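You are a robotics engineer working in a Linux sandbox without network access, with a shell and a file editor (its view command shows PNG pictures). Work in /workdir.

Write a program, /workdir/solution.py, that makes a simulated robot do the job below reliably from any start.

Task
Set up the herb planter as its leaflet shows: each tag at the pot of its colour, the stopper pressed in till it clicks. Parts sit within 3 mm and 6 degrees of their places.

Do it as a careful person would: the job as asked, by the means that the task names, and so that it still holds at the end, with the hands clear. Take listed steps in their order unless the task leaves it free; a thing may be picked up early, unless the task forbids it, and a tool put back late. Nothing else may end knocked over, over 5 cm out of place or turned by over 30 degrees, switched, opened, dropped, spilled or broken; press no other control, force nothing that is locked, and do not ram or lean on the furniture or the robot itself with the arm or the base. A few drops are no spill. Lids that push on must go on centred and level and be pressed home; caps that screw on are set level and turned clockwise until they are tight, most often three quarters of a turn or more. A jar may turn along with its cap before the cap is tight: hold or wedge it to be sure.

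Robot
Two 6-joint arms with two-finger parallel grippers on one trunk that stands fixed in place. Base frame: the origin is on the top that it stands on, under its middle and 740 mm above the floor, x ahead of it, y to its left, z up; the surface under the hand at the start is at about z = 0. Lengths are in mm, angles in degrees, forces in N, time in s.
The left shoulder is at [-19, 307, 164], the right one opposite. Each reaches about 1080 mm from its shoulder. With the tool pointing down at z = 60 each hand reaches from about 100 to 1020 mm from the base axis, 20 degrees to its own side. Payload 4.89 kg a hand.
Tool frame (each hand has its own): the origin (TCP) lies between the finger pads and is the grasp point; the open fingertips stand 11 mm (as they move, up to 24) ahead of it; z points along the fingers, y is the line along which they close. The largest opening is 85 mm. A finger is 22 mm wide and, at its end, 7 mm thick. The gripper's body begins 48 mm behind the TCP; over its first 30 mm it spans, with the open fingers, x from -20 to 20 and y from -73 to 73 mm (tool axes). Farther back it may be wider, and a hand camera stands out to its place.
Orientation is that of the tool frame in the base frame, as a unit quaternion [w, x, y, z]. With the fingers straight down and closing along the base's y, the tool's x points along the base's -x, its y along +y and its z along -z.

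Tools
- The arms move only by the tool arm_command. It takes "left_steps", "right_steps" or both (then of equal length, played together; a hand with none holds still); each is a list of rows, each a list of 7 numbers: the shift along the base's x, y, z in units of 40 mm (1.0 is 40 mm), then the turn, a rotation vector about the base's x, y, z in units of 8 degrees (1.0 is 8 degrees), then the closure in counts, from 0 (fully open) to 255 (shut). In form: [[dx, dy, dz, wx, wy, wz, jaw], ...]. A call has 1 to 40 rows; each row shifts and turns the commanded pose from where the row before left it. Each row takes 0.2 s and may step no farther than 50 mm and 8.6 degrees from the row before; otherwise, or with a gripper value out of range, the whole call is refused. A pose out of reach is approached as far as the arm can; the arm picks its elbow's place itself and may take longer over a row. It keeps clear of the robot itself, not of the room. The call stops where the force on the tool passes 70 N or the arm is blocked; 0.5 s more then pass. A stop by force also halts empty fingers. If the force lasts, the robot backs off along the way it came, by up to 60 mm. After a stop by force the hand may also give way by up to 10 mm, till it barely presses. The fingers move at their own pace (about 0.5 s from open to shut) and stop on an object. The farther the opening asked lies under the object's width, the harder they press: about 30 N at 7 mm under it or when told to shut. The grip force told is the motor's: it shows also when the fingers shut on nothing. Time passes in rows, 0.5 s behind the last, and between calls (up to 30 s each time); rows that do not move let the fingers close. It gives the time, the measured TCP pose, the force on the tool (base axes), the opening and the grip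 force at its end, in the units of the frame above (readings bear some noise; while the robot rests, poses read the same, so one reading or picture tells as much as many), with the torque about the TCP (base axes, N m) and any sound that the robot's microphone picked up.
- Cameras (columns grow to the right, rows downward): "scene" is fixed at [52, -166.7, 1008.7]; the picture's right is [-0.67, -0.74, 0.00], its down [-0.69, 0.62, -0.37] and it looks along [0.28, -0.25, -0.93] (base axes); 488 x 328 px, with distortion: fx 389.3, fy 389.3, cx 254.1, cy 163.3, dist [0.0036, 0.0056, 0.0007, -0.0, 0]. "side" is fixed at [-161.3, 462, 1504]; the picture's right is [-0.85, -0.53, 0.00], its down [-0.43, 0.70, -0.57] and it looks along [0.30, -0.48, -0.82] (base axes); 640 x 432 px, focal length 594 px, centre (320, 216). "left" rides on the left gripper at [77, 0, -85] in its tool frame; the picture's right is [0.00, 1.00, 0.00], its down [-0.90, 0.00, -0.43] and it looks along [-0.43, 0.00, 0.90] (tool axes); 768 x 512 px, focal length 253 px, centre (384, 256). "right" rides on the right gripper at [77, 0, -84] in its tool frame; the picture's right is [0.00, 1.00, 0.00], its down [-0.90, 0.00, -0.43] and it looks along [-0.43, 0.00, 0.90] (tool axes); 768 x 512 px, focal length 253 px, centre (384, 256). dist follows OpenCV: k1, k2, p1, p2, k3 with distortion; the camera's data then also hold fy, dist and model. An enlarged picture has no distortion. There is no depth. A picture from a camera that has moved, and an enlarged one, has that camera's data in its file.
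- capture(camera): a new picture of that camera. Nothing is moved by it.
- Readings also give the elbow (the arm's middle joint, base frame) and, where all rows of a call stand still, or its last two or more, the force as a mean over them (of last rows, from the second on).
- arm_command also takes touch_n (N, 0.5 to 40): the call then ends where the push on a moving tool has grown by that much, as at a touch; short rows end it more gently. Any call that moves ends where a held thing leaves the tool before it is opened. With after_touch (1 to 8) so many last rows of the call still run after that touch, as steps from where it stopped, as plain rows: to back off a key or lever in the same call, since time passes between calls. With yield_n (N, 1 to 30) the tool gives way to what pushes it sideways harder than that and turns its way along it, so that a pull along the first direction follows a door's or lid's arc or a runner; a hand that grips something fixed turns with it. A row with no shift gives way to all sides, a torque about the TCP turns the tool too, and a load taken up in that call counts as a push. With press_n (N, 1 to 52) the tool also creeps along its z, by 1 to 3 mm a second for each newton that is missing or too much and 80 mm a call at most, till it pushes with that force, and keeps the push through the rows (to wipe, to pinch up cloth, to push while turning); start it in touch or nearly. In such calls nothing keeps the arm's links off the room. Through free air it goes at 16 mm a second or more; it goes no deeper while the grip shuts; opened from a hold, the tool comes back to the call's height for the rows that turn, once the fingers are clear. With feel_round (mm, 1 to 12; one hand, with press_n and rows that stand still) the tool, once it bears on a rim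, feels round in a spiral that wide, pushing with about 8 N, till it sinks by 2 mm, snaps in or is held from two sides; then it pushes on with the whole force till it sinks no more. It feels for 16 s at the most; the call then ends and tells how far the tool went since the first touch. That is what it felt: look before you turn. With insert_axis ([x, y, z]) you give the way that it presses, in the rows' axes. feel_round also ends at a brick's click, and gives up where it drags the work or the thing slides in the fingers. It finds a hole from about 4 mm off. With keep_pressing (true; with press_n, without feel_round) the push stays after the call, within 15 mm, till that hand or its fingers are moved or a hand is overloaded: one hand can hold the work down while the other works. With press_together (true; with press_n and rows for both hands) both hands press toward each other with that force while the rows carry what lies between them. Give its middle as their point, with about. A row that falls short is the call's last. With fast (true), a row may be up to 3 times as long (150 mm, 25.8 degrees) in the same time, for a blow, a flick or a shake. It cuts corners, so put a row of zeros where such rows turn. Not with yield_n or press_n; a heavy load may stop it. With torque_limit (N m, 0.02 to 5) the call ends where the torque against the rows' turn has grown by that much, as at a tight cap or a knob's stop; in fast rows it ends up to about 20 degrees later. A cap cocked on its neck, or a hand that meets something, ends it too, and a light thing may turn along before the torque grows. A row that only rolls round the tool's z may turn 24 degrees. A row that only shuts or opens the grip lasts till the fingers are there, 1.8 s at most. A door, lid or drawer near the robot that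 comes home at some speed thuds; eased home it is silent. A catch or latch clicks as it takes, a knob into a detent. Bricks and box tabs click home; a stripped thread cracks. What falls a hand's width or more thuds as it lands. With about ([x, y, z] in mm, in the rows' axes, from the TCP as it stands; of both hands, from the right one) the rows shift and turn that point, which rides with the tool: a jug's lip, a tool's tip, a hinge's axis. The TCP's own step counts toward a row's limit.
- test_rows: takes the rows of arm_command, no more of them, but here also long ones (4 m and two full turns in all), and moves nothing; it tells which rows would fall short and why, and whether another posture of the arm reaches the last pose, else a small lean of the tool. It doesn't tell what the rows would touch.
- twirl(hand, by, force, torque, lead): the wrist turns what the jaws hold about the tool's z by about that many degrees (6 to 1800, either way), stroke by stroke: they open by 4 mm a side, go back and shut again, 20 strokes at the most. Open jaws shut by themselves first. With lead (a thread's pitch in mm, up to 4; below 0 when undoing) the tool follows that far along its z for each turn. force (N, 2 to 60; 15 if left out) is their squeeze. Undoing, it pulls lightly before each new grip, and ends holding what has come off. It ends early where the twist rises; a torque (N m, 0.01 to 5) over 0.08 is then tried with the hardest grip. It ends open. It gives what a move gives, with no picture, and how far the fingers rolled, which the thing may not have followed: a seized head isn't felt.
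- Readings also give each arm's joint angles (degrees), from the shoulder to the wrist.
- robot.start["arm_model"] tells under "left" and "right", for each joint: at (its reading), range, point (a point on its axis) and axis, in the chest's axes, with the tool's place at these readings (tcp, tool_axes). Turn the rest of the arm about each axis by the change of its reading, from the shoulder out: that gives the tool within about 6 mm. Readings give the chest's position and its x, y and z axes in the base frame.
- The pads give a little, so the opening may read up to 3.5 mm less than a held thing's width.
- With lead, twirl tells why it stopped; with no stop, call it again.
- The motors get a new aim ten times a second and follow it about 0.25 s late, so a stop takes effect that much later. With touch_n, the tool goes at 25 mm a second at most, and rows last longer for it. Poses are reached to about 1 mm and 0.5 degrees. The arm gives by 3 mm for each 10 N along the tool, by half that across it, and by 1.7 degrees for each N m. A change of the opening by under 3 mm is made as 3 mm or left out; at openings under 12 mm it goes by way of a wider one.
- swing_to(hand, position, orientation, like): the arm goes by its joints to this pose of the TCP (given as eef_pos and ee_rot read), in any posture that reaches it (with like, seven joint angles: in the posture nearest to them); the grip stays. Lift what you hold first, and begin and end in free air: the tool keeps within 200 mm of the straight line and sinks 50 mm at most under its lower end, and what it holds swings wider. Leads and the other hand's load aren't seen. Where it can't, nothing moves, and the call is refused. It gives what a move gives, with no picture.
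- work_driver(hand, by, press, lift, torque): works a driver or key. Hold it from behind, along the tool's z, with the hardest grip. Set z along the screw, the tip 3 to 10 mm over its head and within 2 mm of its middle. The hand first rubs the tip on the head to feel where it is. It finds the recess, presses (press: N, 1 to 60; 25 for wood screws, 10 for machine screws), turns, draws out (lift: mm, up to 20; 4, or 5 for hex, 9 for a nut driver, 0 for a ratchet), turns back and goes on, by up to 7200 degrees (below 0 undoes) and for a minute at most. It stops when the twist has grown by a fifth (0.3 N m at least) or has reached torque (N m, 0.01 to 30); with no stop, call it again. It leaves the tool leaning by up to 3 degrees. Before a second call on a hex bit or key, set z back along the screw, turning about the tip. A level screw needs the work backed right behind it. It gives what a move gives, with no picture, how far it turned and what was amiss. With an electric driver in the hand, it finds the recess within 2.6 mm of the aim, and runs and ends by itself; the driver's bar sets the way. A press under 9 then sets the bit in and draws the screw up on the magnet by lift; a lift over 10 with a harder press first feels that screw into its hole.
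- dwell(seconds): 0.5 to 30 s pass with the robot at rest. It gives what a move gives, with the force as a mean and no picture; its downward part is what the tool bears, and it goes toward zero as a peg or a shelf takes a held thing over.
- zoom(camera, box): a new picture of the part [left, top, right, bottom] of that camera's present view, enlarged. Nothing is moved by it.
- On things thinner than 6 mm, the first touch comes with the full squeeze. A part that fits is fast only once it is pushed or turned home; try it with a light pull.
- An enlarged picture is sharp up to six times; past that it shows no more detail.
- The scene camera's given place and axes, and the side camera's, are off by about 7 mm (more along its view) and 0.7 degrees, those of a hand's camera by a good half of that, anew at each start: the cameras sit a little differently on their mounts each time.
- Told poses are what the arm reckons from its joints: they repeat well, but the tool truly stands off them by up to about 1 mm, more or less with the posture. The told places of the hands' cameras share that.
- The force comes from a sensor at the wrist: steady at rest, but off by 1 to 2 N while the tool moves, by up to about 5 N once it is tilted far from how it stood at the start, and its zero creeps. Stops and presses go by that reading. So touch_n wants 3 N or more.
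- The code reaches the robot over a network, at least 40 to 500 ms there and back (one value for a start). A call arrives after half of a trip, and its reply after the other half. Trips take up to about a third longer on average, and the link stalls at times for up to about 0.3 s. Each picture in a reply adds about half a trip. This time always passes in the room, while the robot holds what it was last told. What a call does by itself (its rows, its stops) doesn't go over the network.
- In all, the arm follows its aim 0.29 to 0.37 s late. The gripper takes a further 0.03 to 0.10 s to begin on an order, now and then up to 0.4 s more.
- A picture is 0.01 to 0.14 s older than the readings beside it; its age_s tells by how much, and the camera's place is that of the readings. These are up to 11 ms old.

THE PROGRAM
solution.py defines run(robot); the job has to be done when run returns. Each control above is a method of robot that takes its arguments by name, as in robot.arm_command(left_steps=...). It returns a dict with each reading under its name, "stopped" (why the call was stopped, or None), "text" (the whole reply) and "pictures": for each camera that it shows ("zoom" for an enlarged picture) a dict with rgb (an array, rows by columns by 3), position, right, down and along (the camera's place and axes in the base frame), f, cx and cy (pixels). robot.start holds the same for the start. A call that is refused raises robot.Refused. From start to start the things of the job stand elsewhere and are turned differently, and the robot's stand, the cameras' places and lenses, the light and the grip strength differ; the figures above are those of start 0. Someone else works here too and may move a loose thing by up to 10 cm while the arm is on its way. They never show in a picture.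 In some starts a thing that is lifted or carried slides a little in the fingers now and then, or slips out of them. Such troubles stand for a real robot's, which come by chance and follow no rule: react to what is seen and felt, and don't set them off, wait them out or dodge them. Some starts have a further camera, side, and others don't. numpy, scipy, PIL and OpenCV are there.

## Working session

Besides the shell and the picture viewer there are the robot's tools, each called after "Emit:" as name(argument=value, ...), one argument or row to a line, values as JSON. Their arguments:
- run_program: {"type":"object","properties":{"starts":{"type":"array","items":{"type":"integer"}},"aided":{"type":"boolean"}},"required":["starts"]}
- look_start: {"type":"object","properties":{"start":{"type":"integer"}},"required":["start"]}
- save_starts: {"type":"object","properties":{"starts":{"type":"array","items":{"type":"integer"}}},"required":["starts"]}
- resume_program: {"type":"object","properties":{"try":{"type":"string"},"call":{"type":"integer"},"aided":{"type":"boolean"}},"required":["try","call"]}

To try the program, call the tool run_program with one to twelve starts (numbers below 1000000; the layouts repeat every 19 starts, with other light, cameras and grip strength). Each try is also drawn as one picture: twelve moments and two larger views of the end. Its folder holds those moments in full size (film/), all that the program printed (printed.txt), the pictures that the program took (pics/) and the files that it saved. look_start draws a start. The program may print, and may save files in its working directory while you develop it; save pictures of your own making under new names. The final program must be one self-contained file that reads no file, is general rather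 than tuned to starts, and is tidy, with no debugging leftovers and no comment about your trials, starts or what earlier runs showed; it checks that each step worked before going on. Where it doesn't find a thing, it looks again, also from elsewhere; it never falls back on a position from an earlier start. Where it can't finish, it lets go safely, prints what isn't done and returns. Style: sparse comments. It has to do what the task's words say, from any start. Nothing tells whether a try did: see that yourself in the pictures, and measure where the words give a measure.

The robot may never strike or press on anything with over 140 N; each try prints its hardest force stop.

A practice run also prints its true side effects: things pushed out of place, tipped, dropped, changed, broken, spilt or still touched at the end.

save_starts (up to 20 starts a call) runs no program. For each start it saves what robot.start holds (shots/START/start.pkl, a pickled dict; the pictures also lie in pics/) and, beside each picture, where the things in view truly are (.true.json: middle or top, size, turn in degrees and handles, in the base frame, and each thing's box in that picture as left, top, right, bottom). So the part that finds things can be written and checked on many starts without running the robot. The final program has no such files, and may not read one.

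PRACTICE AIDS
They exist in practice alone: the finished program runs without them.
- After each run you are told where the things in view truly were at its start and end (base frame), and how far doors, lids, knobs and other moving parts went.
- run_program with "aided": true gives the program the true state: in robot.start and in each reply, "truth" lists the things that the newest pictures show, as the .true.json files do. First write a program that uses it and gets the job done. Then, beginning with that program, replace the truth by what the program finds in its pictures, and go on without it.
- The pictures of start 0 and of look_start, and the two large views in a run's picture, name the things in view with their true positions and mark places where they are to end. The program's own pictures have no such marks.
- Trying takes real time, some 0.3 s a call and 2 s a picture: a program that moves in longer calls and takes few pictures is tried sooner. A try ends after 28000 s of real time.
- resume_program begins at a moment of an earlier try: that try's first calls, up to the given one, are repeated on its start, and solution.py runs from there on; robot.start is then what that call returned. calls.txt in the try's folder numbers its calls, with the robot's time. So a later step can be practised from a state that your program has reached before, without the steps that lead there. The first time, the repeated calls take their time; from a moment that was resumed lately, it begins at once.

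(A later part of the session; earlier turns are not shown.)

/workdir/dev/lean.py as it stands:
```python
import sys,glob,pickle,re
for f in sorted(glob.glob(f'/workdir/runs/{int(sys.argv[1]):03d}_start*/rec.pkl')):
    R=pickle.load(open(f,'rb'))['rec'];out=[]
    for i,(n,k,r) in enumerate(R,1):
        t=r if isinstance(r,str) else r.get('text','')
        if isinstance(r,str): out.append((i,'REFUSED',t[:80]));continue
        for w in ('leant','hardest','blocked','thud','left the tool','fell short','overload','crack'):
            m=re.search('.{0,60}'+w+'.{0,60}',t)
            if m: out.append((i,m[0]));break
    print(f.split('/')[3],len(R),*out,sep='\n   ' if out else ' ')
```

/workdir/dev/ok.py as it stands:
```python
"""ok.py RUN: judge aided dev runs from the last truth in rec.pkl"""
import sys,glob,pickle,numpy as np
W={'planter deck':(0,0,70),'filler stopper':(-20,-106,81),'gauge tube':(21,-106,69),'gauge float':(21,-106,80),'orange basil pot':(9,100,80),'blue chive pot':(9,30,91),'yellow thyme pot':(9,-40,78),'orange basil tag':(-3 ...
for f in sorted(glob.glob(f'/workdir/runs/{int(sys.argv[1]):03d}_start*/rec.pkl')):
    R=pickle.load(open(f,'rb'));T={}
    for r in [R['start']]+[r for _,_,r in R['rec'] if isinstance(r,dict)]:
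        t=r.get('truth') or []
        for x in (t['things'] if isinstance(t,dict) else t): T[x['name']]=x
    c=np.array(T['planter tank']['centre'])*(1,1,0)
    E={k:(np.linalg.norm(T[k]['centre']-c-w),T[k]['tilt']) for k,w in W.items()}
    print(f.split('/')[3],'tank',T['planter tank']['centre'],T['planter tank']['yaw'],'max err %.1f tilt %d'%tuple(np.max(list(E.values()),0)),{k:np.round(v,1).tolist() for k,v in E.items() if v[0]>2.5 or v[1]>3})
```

```bash
cd /workdir && ls && ls dev dev/src && wc -l dev/src/* solution.py && python dev/ok.py 25; python dev/lean.py 25
```

```text
dev
pics
runs
shots
solution.py
start0
dev:
build.py
cases.py
collect.py
common.py
data.py
debug.py
dims.py
explib.py
lean.py
mock.py
odd.sh
ok.py
pic.py
plib.py
rec.py
replay.py
src
src_v23
tdd.py
tdiag.py
tdrop.py
tds.py
tloc.py
tplan.py
tr.py
v.sh

dev/src:
a_shapes.py
b_kit.py
c_arm.py
d_view.py
d_z_find.py
e_mover.py
f_scene.py
g_plan.py
h_job.py
   173 dev/src/a_shapes.py
    74 dev/src/b_kit.py
   117 dev/src/c_arm.py
   237 dev/src/d_view.py
   146 dev/src/d_z_find.py
   230 dev/src/e_mover.py
   279 dev/src/f_scene.py
   215 dev/src/g_plan.py
   313 dev/src/h_job.py
  1889 solution.py
  3673 total
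025_start69 tank [433.0, -160.0, 34.0] -90.0 max err 1.0 tilt 0 {}
025_start70 tank [383.0, -110.0, 34.0] -90.0 max err 1.4 tilt 0 {}
025_start71 tank [383.0, -209.0, 34.0] -90.0 max err 2.0 tilt 0 {}
025_start72 tank [383.0, -110.0, 34.0] -90.0 max err 363.7 tilt 90 {'blue chive pot': [209.1, 90.0], 'yellow thyme pot': [339.4, 0.0], 'orange basil tag': [363.7, 0.0], 'blue chive tag': [348.9, 0.0], 'yellow thyme tag': [174.0, 0.0]}
025_start73 tank [383.0, -110.0, 34.0] -90.0 max err 373.9 tilt 86 {'gauge tube': [352.0, 86.0], 'gauge float': [173.0, 0.0], 'orange basil pot': [273.1, 0.0], 'blue chive pot': [256.1, 0.0], 'yellow thyme pot': [323.6, 0.0], 'orange basil tag': [373.9, 0.0], 'blue chive tag': [359.5, 0.0], 'yellow thyme tag': [185.8, 0.0]}
025_start74 tank [383.0, -110.0, 34.0] -90.0 max err 1.4 tilt 0 {}
025_start75 tank [432.0, -259.0, 34.0] -90.0 max err 1.4 tilt 0 {}
025_start77 tank [383.0, -210.0, 34.0] -90.0 max err 1.4 tilt 0 {}
025_start69
   486
   (146, 'heard: thud')
   (204, 'stopped in row 7 (right hand): the held thing left the tool; the commanded pose is now the measured one')
   (245, 'heard: thud')
   (313, 'heard: thud')
   (397, 'heard: thud')
025_start70
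   408
   (124, 'heard: thud')
   (163, 'heard: thud')
   (265, 'heard: thud')
025_start71
   293
   (159, 'heard: thud')
025_start72
   396
   (98, 'heard: thud')
   (315, 'the left forearm leant on something, up to 78 N')
   (316, 'hardest press of base, trunk or arm so far: 78 N')
   (317, 'hardest press of base, trunk or arm so far: 78 N')
   (318, 'hardest press of base, trunk or arm so far: 78 N')
   (319, 'hardest press of base, trunk or arm so far: 78 N')
   (321, 'hardest press of base, trunk or arm so far: 78 N')
   (323, 'hardest press of base, trunk or arm so far: 78 N')
   (325, 'hardest press of base, trunk or arm so far: 78 N')
   (327, 'hardest press of base, trunk or arm so far: 78 N')
   (328, 'hardest press of base, trunk or arm so far: 78 N')
   (329, 'hardest press of base, trunk or arm so far: 78 N')
   (330, 'hardest press of base, trunk or arm so far: 78 N')
   (331, 'hardest press of base, trunk or arm so far: 78 N')
   (332, 'hardest press of base, trunk or arm so far: 78 N')
   (333, 'hardest press of base, trunk or arm so far: 78 N')
   (334, 'hardest press of base, trunk or arm so far: 78 N')
   (335, 'hardest press of base, trunk or arm so far: 78 N')
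   (337, 'hardest press of base, trunk or arm so far: 78 N')
   (339, 'hardest press of base, trunk or arm so far: 78 N')
   (341, 'hardest press of base, trunk or arm so far: 78 N')
   (343, 'hardest press of base, trunk or arm so far: 78 N')
   (344, 'hardest press of base, trunk or arm so far: 78 N')
   (345, 'hardest press of base, trunk or arm so far: 78 N')
   (346, 'hardest press of base, trunk or arm so far: 78 N')
   (348, 'hardest press of base, trunk or arm so far: 78 N')
   (350, 'hardest press of base, trunk or arm so far: 78 N')
   (352, 'hardest press of base, trunk or arm so far: 78 N')
   (354, 'hardest press of base, trunk or arm so far: 78 N')
   (356, 'hardest press of base, trunk or arm so far: 78 N')
   (358, 'hardest press of base, trunk or arm so far: 78 N')
   (360, 'hardest press of base, trunk or arm so far: 78 N')
   (362, 'hardest press of base, trunk or arm so far: 78 N')
   (364, 'hardest press of base, trunk or arm so far: 78 N')
   (366, 'hardest press of base, trunk or arm so far: 78 N')
   (368, 'hardest press of base, trunk or arm so far: 78 N')
   (370, 'hardest press of base, trunk or arm so far: 78 N')
   (372, 'hardest press of base, trunk or arm so far: 78 N')
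   (374, 'hardest press of base, trunk or arm so far: 78 N')
   (376, 'hardest press of base, trunk or arm so far: 78 N')
   (378, 'hardest press of base, trunk or arm so far: 78 N')
   (380, 'hardest press of base, trunk or arm so far: 78 N')
   (382, 'hardest press of base, trunk or arm so far: 78 N')
   (384, 'hardest press of base, trunk or arm so far: 78 N')
   (386, 'hardest press of base, trunk or arm so far: 78 N')
   (388, 'hardest press of base, trunk or arm so far: 78 N')
   (390, 'hardest press of base, trunk or arm so far: 78 N')
   (392, 'hardest press of base, trunk or arm so far: 78 N')
   (394, 'hardest press of base, trunk or arm so far: 78 N')
   (396, 'hardest press of base, trunk or arm so far: 78 N')
025_start73
   151
   (79, 'heard: thud')
025_start74
   500
   (126, 'heard: thud')
   (202, 'heard: thud')
   (241, 'heard: thud')
   (280, 'heard: thud')
   (356, 'heard: thud')
025_start75
   514
   (168, 'heard: thud')
   (290, 'heard: thud')
   (461, 'heard: thud')
025_start77 352
```

```bash
cd /workdir && cat dev/src/a_shapes.py dev/src/b_kit.py
```

```text
"""Sets up the herb planter in the leaflet's order: deck, stopper, gauge tube, float, pots, tags.

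Lengths are in mm, angles in degrees, poses are 4 x 4 matrices in the robot's base frame.
"""
from collections import namedtuple
from contextlib import suppress
from functools import partial
from itertools import product
from operator import itemgetter

import cv2
import numpy as np
from scipy.sparse.csgraph import dijkstra
from scipy.spatial import ConvexHull
from scipy.spatial.transform import Rotation

X, Y, Z = np.eye(3)
FIRST = itemgetter(0)
inv = np.linalg.inv


class Trouble(Exception):
    """A step did not go as planned."""


def norm(v):
    return np.sqrt(np.einsum("...i,...i", v, v))


def unit(v):
    return v / np.maximum(norm(v), 1e-9)[..., None]


def frame(rotation=np.eye(3), position=(0, 0, 0)):
    pose = np.eye(4)
    pose[:3, :3], pose[:3, 3] = rotation, position
    return pose


def shift(x=0.0, y=0.0, z=0.0):
    return frame(position=(x, y, z))


def turn(axis, degrees=1.0):
    return frame(Rotation.from_rotvec(np.multiply(axis, degrees), degrees=True).as_matrix())


def carry(pose, points):
    return np.asarray(points, float) @ pose[:3, :3].T + pose[:3, 3]


def twist(start, end):
    """Rotation vector, in base axes, from one pose to another."""
    return Rotation.from_matrix(end[:3, :3] @ start[:3, :3].T).as_rotvec(degrees=True)


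def tilt(pose):
    return np.degrees(np.arccos(np.clip(pose[..., 2, 2], -1, 1)))


# ---------------------------------------------------------------- shapes

class Solid:
    """A convex piece of a thing."""

    def __init__(self, points, colour=None, is_round=False):
        self.points, self.colour, self.is_round = np.array(points, float), colour, is_round
        self.low, self.high = self.points.min(0), self.points.max(0)
        hull = ConvexHull(self.points)
        self.planes = np.unique(hull.equations.round(6), axis=0)
        edges = []
        for i, j in product(range(len(hull.simplices)), range(3)):
            k = hull.neighbors[i, j]
            a, b = hull.equations[i, :3], hull.equations[k, :3]
            if k > i and a @ b < 0.99999:
                edges += segments(self.points[np.delete(hull.simplices[i], j)], a, b, max(self.high - self.low) / 30 + 1.5)
        self.edges = np.array(edges)

    def distance(self, points):
        if self.is_round:
            gaps = np.stack([norm(points[:, :2]) - self.high[0], points[:, 2] - self.high[2],
                             self.low[2] - points[:, 2]], 1)
        elif len(self.planes) > 6:
            gaps = np.maximum(points - self.high, self.low - points)
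        else:
            gaps = points @ self.planes[:, :3].T + self.planes[:, 3]
        return norm(np.maximum(gaps, 0)) + np.minimum(gaps.max(1), 0)

    def entry(self, eye, points):
        """Where the rays from eye enter, 1 being at the points; inf for those that miss."""
        gap = self.planes[:, :3] @ eye + self.planes[:, 3]
        slope = (points - eye) @ self.planes[:, :3].T
        at = -gap / np.where(np.abs(slope) < 1e-9, 1e-9, slope)
        first = np.where(slope < 0, at, 0).max(1)
        return np.where(first < np.where(slope >= 0, at, np.inf).min(1), first, np.inf)


def segments(line, face, other_face, length):
    """A polyline cut into short edges, each with the normals of the two faces that meet in it."""
    edges = []
    for a, b in zip(line[:-1], line[1:]):
        cuts = np.linspace(a, b, int(norm(b - a) // length) + 2)
        edges += [(p, q, face, other_face) for p, q in zip(cuts[:-1], cuts[1:])]
    return edges


def circle(x, y, z, radius, sides=40):
    a = np.linspace(0, 2 * np.pi, sides + 1)
    return np.stack([x + radius * np.cos(a), y + radius * np.sin(a), np.full(sides + 1, z)], 1)


def oblong(x, y, z, length, width, radius=0.0):
    corners = [(1, 1), (-1, 1), (-1, -1), (1, -1)]
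    arcs = [circle(x + i * (length / 2 - radius), y + j * (width / 2 - radius), z, radius, 12)[3 * k:3 * k + (4 if radius else 1)]
            for k, (i, j) in enumerate(corners)]
    return np.vstack(arcs + [arcs[0][:1]])


def lathe(profile, colour=None):
    return Solid(np.vstack([circle(0, 0, z, radius)[:-1] for radius, z in profile]), colour, True)


def block(length, width, bottom, top, colour=None, bevel=0.0):
    half = np.array([length, width, top - bottom]) / 2
    corners = [sign * (half - bevel * (1 - axis)) for sign in product((-1, 1), repeat=3) for axis in (X, Y, Z)]
    return Solid(np.unique(corners, axis=0) + (bottom + top) / 2 * Z, colour)


class Thing:
    """Convex pieces, with the outlines of holes in their top, at a pose (None while not found)."""

    def __init__(self, name, solids, holes=(), pose=None, berth=0):
        self.name, self.solids, self.holes, self.pose, self.berth = name, solids, holes, pose, berth
        self.colour, self.fitted = solids[0].colour, False
        edges = [(edge, s.colour, edge[2] @ edge[3] < 0.3) for s in solids if s.colour for edge in s.edges]
        edges += [(edge, self.colour, True) for hole in holes for edge in segments(hole, Z, Z, np.ptp(hole, axis=0).max() / 60 + 3)]
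        if edges:
            self.edges, self.edge_colours, self.sharp = map(np.array, zip(*edges))
        points = np.vstack([s.points for s in solids])
        self.low, self.high = points.min(0), points.max(0)
        self.middle, self.radius = (self.low + self.high) / 2, norm(self.high - self.low) / 2

    @property
    def centre(self):
        return carry(self.pose, self.middle)

    def distance(self, points, within=np.inf):
        local = carry(inv(self.pose), points)
        gaps = norm(np.maximum(np.maximum(local - self.high, self.low - local), 0))
        near = gaps < within
        if near.any():
            gaps[near] = np.min([s.distance(local[near]) for s in self.solids], 0)
        return gaps

    def entry(self, eye, points):
        back = inv(self.pose)
        eye, points = carry(back, eye), carry(back, points)
        rays, result = unit(points - eye), np.full(len(points), np.inf)
        near = norm(np.cross(rays, self.middle - eye)) < self.radius
        if near.any():
            result[near] = np.min([s.entry(eye, points[near]) for s in self.solids], 0)
        return result

    def balls(self):
        """Balls (x, y, z, radius) that fill the thing, in its own frame."""
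        balls = []
        for s in self.solids:
            size = s.high - s.low
            radius = size[0] / 2 if s.is_round else max(size.min() / 2, size.max() / 28)
            spans = [np.linspace(a + radius, b - radius, int((b - a) / (1.7 * radius)) + 1)
                     if b - a > 2.01 * radius else [(a + b) / 2] for a, b in zip(s.low, s.high)]
            balls += [(*p, radius) for p in product(*spans)]
        return np.array(balls)


# ---------------------------------------------------------------- the kit

TANK_TOP, DECK_TOP, HOLDER_TOP = 68.0, 17.0, 23.0
DECK_ON_TANK = shift(z=61)
HERBS = (("orange", "basil", -100, 92, 27), ("blue", "chive", -30, 114, 21), ("yellow", "thyme", 40, 88, 24))
SLOTS = [shift(x, -32, 5) for x in (-55, 0, 55)]
ROUND = [turn(Z, a) for a in range(0, 360, 10)]

# width between the pads, play beside each when open, turn of their line from the part's x, points that they pinch
Grip = namedtuple("Grip", "width play spin patch")


def spine(low, high, x=0, y=0):
    return np.array([(x, y, z + 0.5) for z in range(low, high)])


class Part(Thing):
    """A thing to be fitted.

    seat is its place on the deck (the deck's on the tank), sink how far it goes in, leans how else it can rest,
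    and a stem grip one that serves only to lay it on the table.
    """

    def __init__(self, name, solids, grips, seat, sink, symmetry, holes=(), leans=(), stem_grips=()):
        super().__init__(name, solids, holes)
        self.grips, self.stem_grips = grips, list(stem_grips)
        self.seat, self.sink, self.symmetry, self.leans = seat, sink, symmetry, leans


def make_tank():
    rings = [oblong(0, 0, z, 290 - 2 * inset, 102 - 2 * inset, 6 - inset)[:-1] for inset, z in ((4.5, 1), (0.5, 6), (0.4, 66.5), (1.5, TANK_TOP))]
    return Thing("tank", [Solid(np.vstack(rings), "green")])


def make_holder():
    holes = [circle(x, 30, HOLDER_TOP, radius) for x, radius in ((-55, 9), (0, 5), (55, 10))]
    return Thing("holder", [block(170, 120, 0, HOLDER_TOP, "wood")], holes)


def make_leaflet():
    section = ((-96.5, 0), (96.5, 265), (96.5, 0))
    return Thing("leaflet", [Solid([(x, y, z) for x in (-210, 210) for y, z in section], "paper")], berth=8)


def make_parts():
    """The loose parts, in the order of the leaflet's steps."""
    holes = [circle(106, -20, DECK_TOP, 9.3), circle(106, 21, DECK_TOP, 8.3)]
    for _, _, x, _, _ in HERBS:
        holes += [circle(x, 9, DECK_TOP, 24.3), oblong(x, -33, DECK_TOP, 12.6, 5.6)]
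    parts = [
        Part("deck", [block(290, 102, 7, DECK_TOP, "white"), block(279, 91, 0, 7)],
             [Grip(21, 14, spin, spine(7, 17, 5, 9)) for spin in (0, 180)], DECK_ON_TANK, 7, [np.eye(4)], holes),
        Part("stopper", [lathe([(12.2, 9.3), (12.2, 22.3), (10.7, 24)], "black"),
                         lathe([(7.5, 0), (9.3, 3), (9.3, 9.3)], "black")],
             [Grip(24, 6, 0, spine(10, 23))], shift(106, -20, 8), 9, ROUND, leans=(90, 180)),
        Part("gauge tube", [lathe([(10.9, 39.7), (10.9, 62)], "grey"), lathe([(6.8, 0), (7.7, 1.2), (7.7, 39.7)], "grey")],
             [Grip(22, 6, 0, spine(40, 62))], shift(106, 21, -23), 40, ROUND,
             leans=(86, 180), stem_grips=[Grip(15, 6, 0, spine(2, 38))]),
        Part("float", [lathe([(6.9, 56.2), (6.9, 70), (5, 72)], "red"), lathe([(3, 0), (3.9, 1), (3.9, 56.2)], "grey")],
             [Grip(14, 6, 0, spine(57, 71))], shift(106, 21, -17), 56, ROUND,
             leans=(87, 180), stem_grips=[Grip(8, 6, 0, spine(2, 54))])]
    for colour, herb, x, height, spread in HERBS:
        solids = [lathe([(28, 43.6), (28, 55.7)], colour), lathe([(18.8, 0.3), (24.1, 43.6)], colour),
                  lathe([(12, 55.7), (spread, 70), (spread, height)])]
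        parts.append(Part(f"{herb} pot", solids, [Grip(56, 7, 0, spine(44, 56))], shift(x, 9, -27), 44, ROUND,
                          [circle(0, 0, 55.7, 24.6)], leans=(78, 90, 180)))
    for colour, herb, x, _, _ in (HERBS[2], HERBS[0], HERBS[1]):
        solids = [block(39.8, 4.7, 18, 44, colour, 0.6), block(12, 4.7, 0, 18, colour, 0.4)]
        grips = [Grip(40, 2.4, 0, np.vstack([spine(19, 44, 0, y) for y in (-2, 2)])), Grip(5, 3.6, 90, np.vstack([spine(19, 44, x) for x in range(-18, 19, 4)]))]
        parts.append(Part(f"{herb} tag", solids, grips, shift(x, -33, -1), 18,
                          [np.eye(4), turn(Z, 180)], leans=(90, 180)))
    return parts
```

```bash
cd /workdir && cat dev/src/c_arm.py dev/src/d_view.py
```

```text
# ---------------------------------------------------------------- arms

DOWN = frame(np.diag([-1.0, 1.0, -1.0]))
CAMERA = shift(77, 0, -83.5) @ turn(Y, -25.5) @ turn(Z, 90)
JOINT_PACE = np.array([1.0, 1.0, 0.8, 0.4, 0.4, 0.3])
MAST = np.array([(0, 0, 10, 55), (0, 0, 55, 45), (55, 0, 110, 32), (10, 0, 110, 36), (-40, 0, 110, 36),
                 (-85, 0, 110, 36), (-114, -46, 850, 110), (0, -130, 960, 110)]
                + [(-160 * t, 6, 110 + 654 * t, 36) for t in np.linspace(0, 1, 18)])


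def fingertip(opening):
    """How far the fingertips stand ahead of the TCP."""
    return np.sqrt(57.5 ** 2 - (opening / 2 - 5.5) ** 2) - 33


def hand_balls(opening):
    """Balls (x, y, z, radius, room wanted around it) that cover the hand, in the tool frame."""
    y, z = opening / 2, fingertip(opening)
    balls = [(x, y + 3.5, z - back, 3.7, 3) for x in (-7.4, 0, 7.4) for back in (3.7, 10, 18, 26, 34)]
    balls += [(x, y + 7, z - back, 5.5, 4) for x in (-2.5, 2.5) for back in (11.5, 20, 29)]
    balls += [(0, y + 10, z - 43, 11, 8), (0, y + 22, z - 50, 11, 8), (0, 46, -78, 14, 8)]
    knuckle, elbow = np.array([y + 23, z - 52]), np.array([55 + opening / 9, -64 - opening / 4])
    balls += [(x, *(knuckle + t * (elbow - knuckle)), 9, 8) for x in (-6, 6) for t in (0.15, 0.55, 1)]
    inner, pivot = np.array([y + 7.7, z - 45]), np.array([13, -77])
    balls += [(x, *(inner + t * (pivot - inner)), 7, 5) for x in (-13, 13) for t in (0, 0.25, 0.5, 0.75)]
    balls += [(x, 8, -57, 9.5, 5) for x in (-13, 13)]
    balls += [(x, -v, *rest) for x, v, *rest in balls]
    balls += [(0, v, -66, 19, 5) for v in (-14, 14)] + [(0, 0, -92, 38, 10), (-37, 0, -102, 24, 10)]
    balls += [(0, 0, back, 43, 14) for back in (-125, -165, -212)] + [(0, 0, -265, 54, 14)]
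    return np.array(balls + [(85, 0, -97, 26, 10), (55, 0, -112, 12, 10)])


class Mount:
    """How a hand's camera truly sits, relative to its told place."""

    def __init__(self):
        self.pose = np.eye(4)


class Arm:
    """One arm: its readings and its kinematics."""

    def __init__(self, name, start):
        self.name, self.side = name, -1 if name == "left" else 1
        model = start["arm_model"][name]
        self.base = np.add(model["point"][0], start["chest position"])
        self.limits = np.delete(model["range"], 2, 0).T + [[4.0], [-4.0]]
        self.limits[:, 2], self.limits[:, 4] = (20, 157), (20, 160)
        self.mount, self.gain, self.calibrated = Mount(), None, False
        self.held, self.hold, self.grip = None, None, None
        self.read(start)
        self.opening = min(self.width, 85.0)

    def read(self, reply):
        w, x, y, z = reply[self.name + "_ee_rot"]
        self.tool = frame(Rotation.from_quat([x, y, z, w]).as_matrix(), reply[self.name + "_eef_pos"])
        self.joints = np.delete(reply[self.name + "_joint angles"], 2)
        self.width = reply[self.name + "_grip_width"]
        self.force = np.array(reply[self.name + "_contact_force"])

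    def has_hold(self):
        return self.held is not None and self.grip.width - 3.8 < self.width < self.grip.width + 3

    def forward(self, joints):
        """Tool poses, and balls (x, y, z, radius) along the links, for rows of joint angles."""
        pan, lift, bend, pitch, yaw, roll = np.radians(np.atleast_2d(joints)).T[..., None]
        out = np.cos(pan) * X + self.side * np.sin(pan) * Y
        across = self.side * np.cross(Z, out)
        upper, fore, riser = (np.sin(a) * out + np.cos(a) * Z for a in (lift, lift + bend, lift + bend - pitch))
        neck = self.side * np.cross(across, riser)
        shoulder = self.base + 138 * across
        elbow = shoulder + 425 * upper
        wrist = elbow - 131 * across + 392 * fore
        along = np.cos(yaw) * across - np.sin(yaw) * riser
        thumb = -np.cos(roll) * neck - self.side * np.sin(roll) * np.cross(along, neck)
        tools = np.tile(np.eye(4), (len(out), 1, 1))
        tools[:, :3] = np.stack([thumb, np.cross(along, thumb), along,
                                 wrist + 127 * across + 100 * neck + 242 * along], 2)
        links = [(self.base + 0 * out, Z, (-150, -100), 73), (self.base + 0 * out, Z, (-40, 15), 62),
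                 (self.base, across, (60, 110, 155), 61), (shoulder, upper, (70, 140, 210, 280, 350), 52),
                 (elbow, across, (10, -50, -110), 57), (wrist, -fore, range(330, 0, -55), 46), (wrist, fore, (0,), 68),
                 (wrist, across, (40, 85), 42), (wrist + 127 * across, neck, (-22,), 54), (wrist + 127 * across, neck, (20, 60, 105), 42)]
        balls = [np.hstack([start + step * way, np.full((len(out), 1), radius)])
                 for start, way, steps, radius in links for step in steps]
        return tools, np.stack(balls, 1)

    def inverse(self, tools):
        """Joint angles for tool poses, with elbow and wrist as at the start; nan where out of reach."""
        tools = np.reshape(tools, (-1, 4, 4))
        thumb, along = tools[:, :3, 0], tools[:, :3, 2]
        wrist = tools[:, :3, 3] - 242 * along - self.base
        with np.errstate(invalid="ignore", divide="ignore"):
            pan = self.side * np.arctan2(wrist[:, 1], wrist[:, 0]) - np.arcsin(134 / norm(wrist[:, :2]))
            out = np.cos(pan)[:, None] * X + self.side * np.sin(pan)[:, None] * Y
            across = self.side * np.cross(Z, out)
            yaw = np.arccos((across * along).sum(1))
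            riser = (np.cos(yaw)[:, None] * across - along) / np.sin(yaw)[:, None]
            neck = self.side * np.cross(across, riser)
            far, high = ((wrist - 100 * neck) * out).sum(1), (wrist - 100 * neck)[:, 2]
            bend = np.arccos((far ** 2 + high ** 2 - 425 ** 2 - 392 ** 2) / (2 * 425 * 392))
            lift = np.arctan2(far, high) - np.arctan2(392 * np.sin(bend), 425 + 392 * np.cos(bend))
            pitch = lift + bend - np.arctan2((riser * out).sum(1), riser[:, 2])
            roll = np.arctan2(-self.side * (thumb * np.cross(along, neck)).sum(1), -(thumb * neck).sum(1))
            joints = np.degrees(np.stack([pan, lift, bend, pitch, yaw, roll], 1))
            return np.where(self.slack(joints)[:, None] > 0, joints, np.nan)

    def slack(self, joints):
        """How far rows of joint angles stay from their limits."""
        return np.minimum(joints - self.limits[0], self.limits[1] - joints).min(1)

    def balls(self, joints=None, opening=None):
        """All of the arm as balls (x, y, z, radius)."""
        tools, links = self.forward(self.joints if joints is None else joints)
        hand = hand_balls(min(self.width, 85) if opening is None else opening)
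        return np.vstack([links[0], np.c_[carry(self.tool if joints is None else tools[0], hand[:, :3]), hand[:, 3]]])


# ---------------------------------------------------------------- seeing

# ranges of red over green, blue over green (both as logarithms) and brightness, once the table has its usual tint
COLOURS = {
    "wood": ((0.09, 0.21), (-0.5, -0.17), (20, 999)),
    "white": ((-0.06, 0.07), (-0.15, 0.1), (85, 999)),
    "grey": ((-0.06, 0.09), (-0.23, 0.1), (18, 175)),
    "black": ((-0.08, 0.11), (-0.2, 0.1), (-99, 24)),
    "green": ((-9, -0.045), (-0.42, -0.02), (10, 999)),
    "blue": ((-9, -0.04), (0.0, 9), (0, 999)),
    "yellow": ((0.07, 0.25), (-9, -0.5), (0, 999)),
    "orange": ((0.23, 0.48), (-0.7, -0.22), (0, 999)),
    "red": ((0.38, 9), (-0.4, 0.1), (-99, 999)),
}


def likeness(pixels, colour):
    """How well pixels fit a named colour, from 0 to 1."""
    if colour == "paper":
        return 1 - likeness(pixels, "wood")
    logs = np.log(np.maximum(pixels, 0) + 80)
    measures = logs[..., 0] - logs[..., 1], logs[..., 2] - logs[..., 1], pixels[..., 1]
    result = 1
    for value, (low, high), blur in zip(measures, COLOURS[colour], (0.04, 0.07, 12)):
        result = result * np.clip(np.minimum(value - low, high - value) / blur + 0.5, 0, 1)
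    return result


def behind_balls(eye, points, balls):
    """Which points are hidden from the eye by balls (x, y, z, radius)."""
    offsets, rays = balls[:, :3] - eye, unit(points - eye)
    outside = (offsets ** 2).sum(1) - balls[:, 3] ** 2
    along = rays @ offsets.T
    inside = along ** 2 - outside
    depth = along - np.sqrt(np.maximum(inside, 0))
    return ((inside > 0) & (outside > 0) & (along > 0) & (depth < norm(points - eye)[:, None])).any(1)


def told_pose(picture):
    axes = np.array([picture[key] for key in ("right", "down", "along")]).T
    return frame(Rotation.from_matrix(axes).as_matrix(), picture["position"])


class View:
    """A picture from a hand's camera, with the robot's own bulk (balls) as it stood."""

    def __init__(self, picture, arm, balls):
        self.arm, self.balls, self.told = arm, balls, told_pose(picture)
        self.focal, self.centre = picture["f"], np.array([picture["cx"], picture["cy"]]) - 0.5
        self.image = np.asarray(picture["rgb"], np.float32)
        self.size = np.array(self.image.shape[1::-1])
        if arm.gain is None:
            arm.gain = self.balance()
        self.image = self.image * arm.gain
        self.masks = {}
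        self.grid = np.stack(np.meshgrid(*(np.arange(1.5, n, 4) for n in self.size)), -1)
        self.table = self.on_level(self.grid.reshape(-1, 2), 0)
        self.robot = np.concatenate([behind_balls(self.eye, p, balls) for p in np.array_split(self.table, 12)])

    @property
    def camera(self):
        return self.told @ self.arm.mount.pose

    @property
    def eye(self):
        return self.camera[:3, 3]

    def balance(self):
        """Gains that give the table its usual tint and brightness."""
        pixels = self.project(np.array(list(product(range(100, 500, 8), range(-500, 400, 8), [0]))))
        seen = self.sample(self.image, pixels[self.within(pixels)][None])[0]
        seen = seen[(seen[:, 1] > 50) & (seen.max(1) < 250) & (seen[:, 2] < 0.8 * seen[:, :2].mean(1))]
        seen = seen[seen[:, 1] >= np.median(seen[:, 1])]
        return np.float32([1.24, 1, 0.6] / np.median(seen / seen[:, 1:2], 0) * 145 / np.median(seen[:, 1]))

    def mask(self, colour):
        if colour not in self.masks:
            self.masks[colour] = likeness(cv2.GaussianBlur(self.image, (0, 0), 0.6), colour)
        return self.masks[colour]

    def project(self, points):
        local = carry(inv(self.camera), points)
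        return self.centre + self.focal * local[..., :2] / np.maximum(local[..., 2:], 1)

    def within(self, pixels, margin=2):
        return ((pixels > margin) & (pixels < self.size - 1 - margin)).all(-1)

    def on_level(self, pixels, height):
        """Where the rays through pixels come down to a height."""
        rays = np.c_[(pixels - self.centre) / self.focal, np.ones(len(pixels))] @ self.camera[:3, :3].T
        return self.eye + unit(rays) * ((self.eye[2] - height) / np.maximum(-unit(rays)[:, 2:], 0.05))

    @staticmethod
    def sample(image, pixels):
        return cv2.remap(image, np.float32(pixels), None, cv2.INTER_CUBIC, borderMode=cv2.BORDER_REPLICATE)

    def hidden(self, points, things):
        hidden = ~self.within(self.project(points)) | behind_balls(self.eye, points, self.balls)
        for thing in things:
            hidden |= thing.entry(self.eye, points) < 1 - 1.0 / norm(points - self.eye)
        return hidden

    def depths(self, things, colour):
        """For each pixel the distance to the nearest of things; 0 where the robot or a thing of like colour shows."""
        shares = [np.where(self.robot, 0, np.inf)]
        for thing in things:
            share = thing.entry(self.eye, self.table)
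            alike = thing.colour in (colour, None, "paper") or {thing.colour, colour} == {"white", "grey"}
            shares.append(np.where(share > 1, np.inf, 0 if alike else share))
        depths = np.minimum(np.min(shares, 0) * norm(self.table - self.eye), 9999).reshape(self.grid.shape[:2])
        depths[cv2.dilate(np.uint8(depths == 0), np.ones((3, 3), np.uint8)) > 0] = 0
        return cv2.resize(np.float32(depths), tuple(self.size.tolist()), interpolation=cv2.INTER_NEAREST)

    def overlap(self, thing, pose, depths):
        """How well a thing at a pose covers the patch of its colour, and how much of it is in sight."""
        solids = [(carry(inv(self.camera) @ pose, s.points), s.colour) for s in thing.solids]
        if min(points[:, 2].min() for points, _ in solids) < 10:
            return 0.0, 0.0
        solids.sort(key=lambda solid: -norm(solid[0].mean(0)))
        outlines = [cv2.convexHull(np.float32(self.centre + self.focal * p[:, :2] / p[:, 2:]))[:, 0] for p, _ in solids]
        corners = np.vstack(outlines)
        area = max(cv2.contourArea(cv2.convexHull(corners)), 1)
        rim, step = int(min(4 + 0.3 * area ** 0.5, 30)), 1 + int(area ** 0.5 / 60)
        low, high = np.clip([corners.min(0) - rim, corners.max(0) + rim + 1], 0, self.size).astype(int)
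        if (high - low).min() < 2:
            return 0.0, 0.0
        box = np.s_[low[1]:high[1]:step, low[0]:high[0]:step]
        labels = np.zeros(depths[box].shape, np.uint8)
        for i, outline in enumerate(outlines):
            cv2.fillConvexPoly(labels, np.int32((outline - low) * 16 / step), i + 1, shift=4)
        around = cv2.dilate(labels, np.ones((2 * rim // step + 1,) * 2, np.uint8)) > 0
        for hole in thing.holes if thing.name == "deck" else ():
            cv2.fillConvexPoly(labels, np.int32((self.project(carry(pose, hole)) - low) * 16 / step), 0, shift=4)
        shared = seen = 0
        for i, (points, colour) in enumerate(solids):
            clear = depths[box] > norm(points.mean(0))
            if colour:
                shown = clear & (labels == i + 1)
                shared, seen = shared + self.mask(colour)[box][shown].sum(), seen + shown.sum()
        stray = self.mask(thing.colour)[box][around & clear & (labels == 0)].sum()
        whole = max(cv2.contourArea(outline) for outline, (_, colour) in zip(outlines, solids) if colour) / step ** 2
        return shared / (seen + stray + 1), min(2 * seen / (whole + 1), 1) * seen / (seen + 60)

    def edges(self, thing, others, reach):
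        """The thing's edges that are in sight: points, normals in the picture, and offsets and weights as found."""
        eye = carry(inv(thing.pose), self.eye)
        p, q, one, two = np.moveaxis(thing.edges, 1, 0)
        front, back = ((eye - p) * one).sum(1) > 0, ((eye - p) * two).sum(1) > 0
        outline = front != back
        keep = outline | (front & back & thing.sharp)
        outward = unit(np.cross(q - p, p - eye))
        outward *= np.where((outward * (one + two)).sum(1, keepdims=True) < 0, -1, 1)
        points, outward, outline, colours = carry(thing.pose, (p + q)[keep] / 2), outward[keep] @ thing.pose[:3, :3].T, outline[keep], thing.edge_colours[keep]
        lengths = norm(self.project(carry(thing.pose, q[keep])) - self.project(carry(thing.pose, p[keep])))
        if not len(points):
            return np.zeros((0, 3)), np.zeros((0, 2)), np.zeros(0), np.zeros(0)
        spread = outward * norm(points - self.eye)[:, None] / self.focal
        keep = ~self.hidden(points + 2.5 * spread, others) & ~self.hidden(points - 2.5 * spread, others)
        keep &= ~behind_balls(self.eye, self.eye + 1.3 * (points + 1.5 * spread - self.eye), self.balls)
        keep &= thing.entry(self.eye, points + 1.5 * spread * outline[:, None]) > np.where(outline, 9, 0.995)
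        points, outward, outline, colours, lengths = (a[keep] for a in (points, outward, outline, colours, lengths))
        if not len(points):
            return np.zeros((0, 3)), np.zeros((0, 2)), np.zeros(0), np.zeros(0)
        normals = unit((outward @ self.camera[:3, :3])[:, :2])
        steps = np.arange(-reach - 2.5, reach + 2.6, 0.5)
        pixels = self.project(points)[:, None] + steps[:, None] * normals[:, None]
        sideways = (normals[:, ::-1] * (1, -1) * np.clip(lengths / 3, 0.5, 2)[:, None])[:, None]
        profile = np.mean([self.sample(self.image, pixels + k * sideways) for k in (-1, 0, 1)], 0)
        change = norm(profile[:, 6:-4] - profile[:, 4:-6])
        strength = change / (change + 6 + 0.05 * profile[:, 5:-5].mean(2))
        for colour in set(colours[outline]):
            rows = outline & (colours == colour)
            fit = likeness(profile[rows], colour)
            strength[rows] *= np.clip(0.45 + 0.55 * (fit[:, 1:-9] - fit[:, 9:-1]), 0.1, 1)
        peaks = (change[:, 1:-1] >= change[:, :-2]) & (change[:, 1:-1] > change[:, 2:])
        merit = peaks * strength[:, 1:-1] * np.exp(-0.7 * (steps[6:-6] / reach) ** 2)
        rows, best = np.arange(len(points)), merit.argmax(1) + 1
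        a, b, c = (change[rows, best + k] for k in (-1, 0, 1))
        offsets = steps[best + 5] + 0.25 * np.clip((c - a) / np.maximum(2 * b - a - c, 1e-3), -1, 1)
        weights = strength[rows, best] * (merit.max(1) > 0) * np.clip(lengths / 4, 0.1, 1)
        return points, normals, offsets, np.stack([weights, np.clip(lengths / 4, 0.1, 1)], 1)


def fit(views, free, things, reaches=(8, 5, 3, 2, 2)):
    """Shifts and turns things and camera mounts till edges meet the pictures'; gives each thing's share that does.

    free holds, for each of them, how far it may be off along and about three axes, and those axes.
    """
    bodies = list(free)
    moved = np.zeros(6 * len(bodies))
    stiffness = np.concatenate([1 / np.square(free[body][0]) for body in bodies])
    for reach in reaches:
        slopes, misses, weights, owners = [np.zeros((0, len(moved)))], [[]], [np.zeros((0, 2))], [[]]
        for view, thing in product(views, [body for body in bodies if isinstance(body, Thing)]):
            points, normals, offsets, weight = view.edges(thing, [t for t in things if t is not thing], reach)
            if not len(points):
                continue
            local = carry(inv(view.camera), points)
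            pull = np.c_[normals, -(normals * local[:, :2]).sum(1) / local[:, 2]] * view.focal / local[:, 2:]
            slope = np.zeros((len(points), len(bodies), 6))
            axes, world = free[thing][1], pull @ view.camera[:3, :3].T
            slope[:, bodies.index(thing)] = np.c_[world @ axes, np.radians(np.cross(points - thing.centre, world)) @ axes]
            if view.arm.mount in free:
                slope[:, bodies.index(view.arm.mount)] = -np.c_[pull, np.radians(np.cross(local, pull))]
            slopes.append(slope.reshape(len(points), -1))
            misses.append(offsets)
            weights.append(weight)
            owners.append([bodies.index(thing)] * len(points))
        slopes, misses, weights, owners = (np.concatenate(a) for a in (slopes, misses, weights, owners))
        step = np.zeros(len(moved))
        for scale in np.geomspace(reach / 2, reach / 6, 5):
            trust = weights[:, 0] / (1 + ((misses - slopes @ step) / scale) ** 2) / (0.3 + reach / 5) ** 2
            step = np.linalg.solve(slopes.T * trust @ slopes + np.diag(stiffness),
                                   slopes.T @ (trust * misses) - stiffness * moved)
        moved += step
        for body, (move, spin) in zip(bodies, step.reshape(-1, 2, 3)):
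            if isinstance(body, Thing):
                axes, centre = free[body][1], body.centre
                body.pose = shift(*centre + axes @ move) @ turn(axes @ spin) @ shift(*-centre) @ body.pose
            else:
                body.pose = body.pose @ shift(*move) @ turn(spin)
    met = (np.abs(misses - slopes @ step) < 0.8) * np.minimum(weights[:, 0] / 0.3, weights[:, 1])
    return {body: met[owners == i].sum() / (weights[owners == i, 1].sum() + 3) for i, body in enumerate(bodies)}


def best_fit(views, thing, others, trials):
    """The best share and pose out of trials: each a doubt, a pose to begin at, a freedom and reaches."""
    before, results = thing.pose, []
    for doubt, pose, freedom, reaches in trials:
        thing.pose = pose
        results.append((fit(views, {thing: freedom}, others, reaches)[thing] - doubt, thing.pose))
        if results[0][0] > 0.75:
            break
    thing.pose = before
    return max(results, key=FIRST)
```

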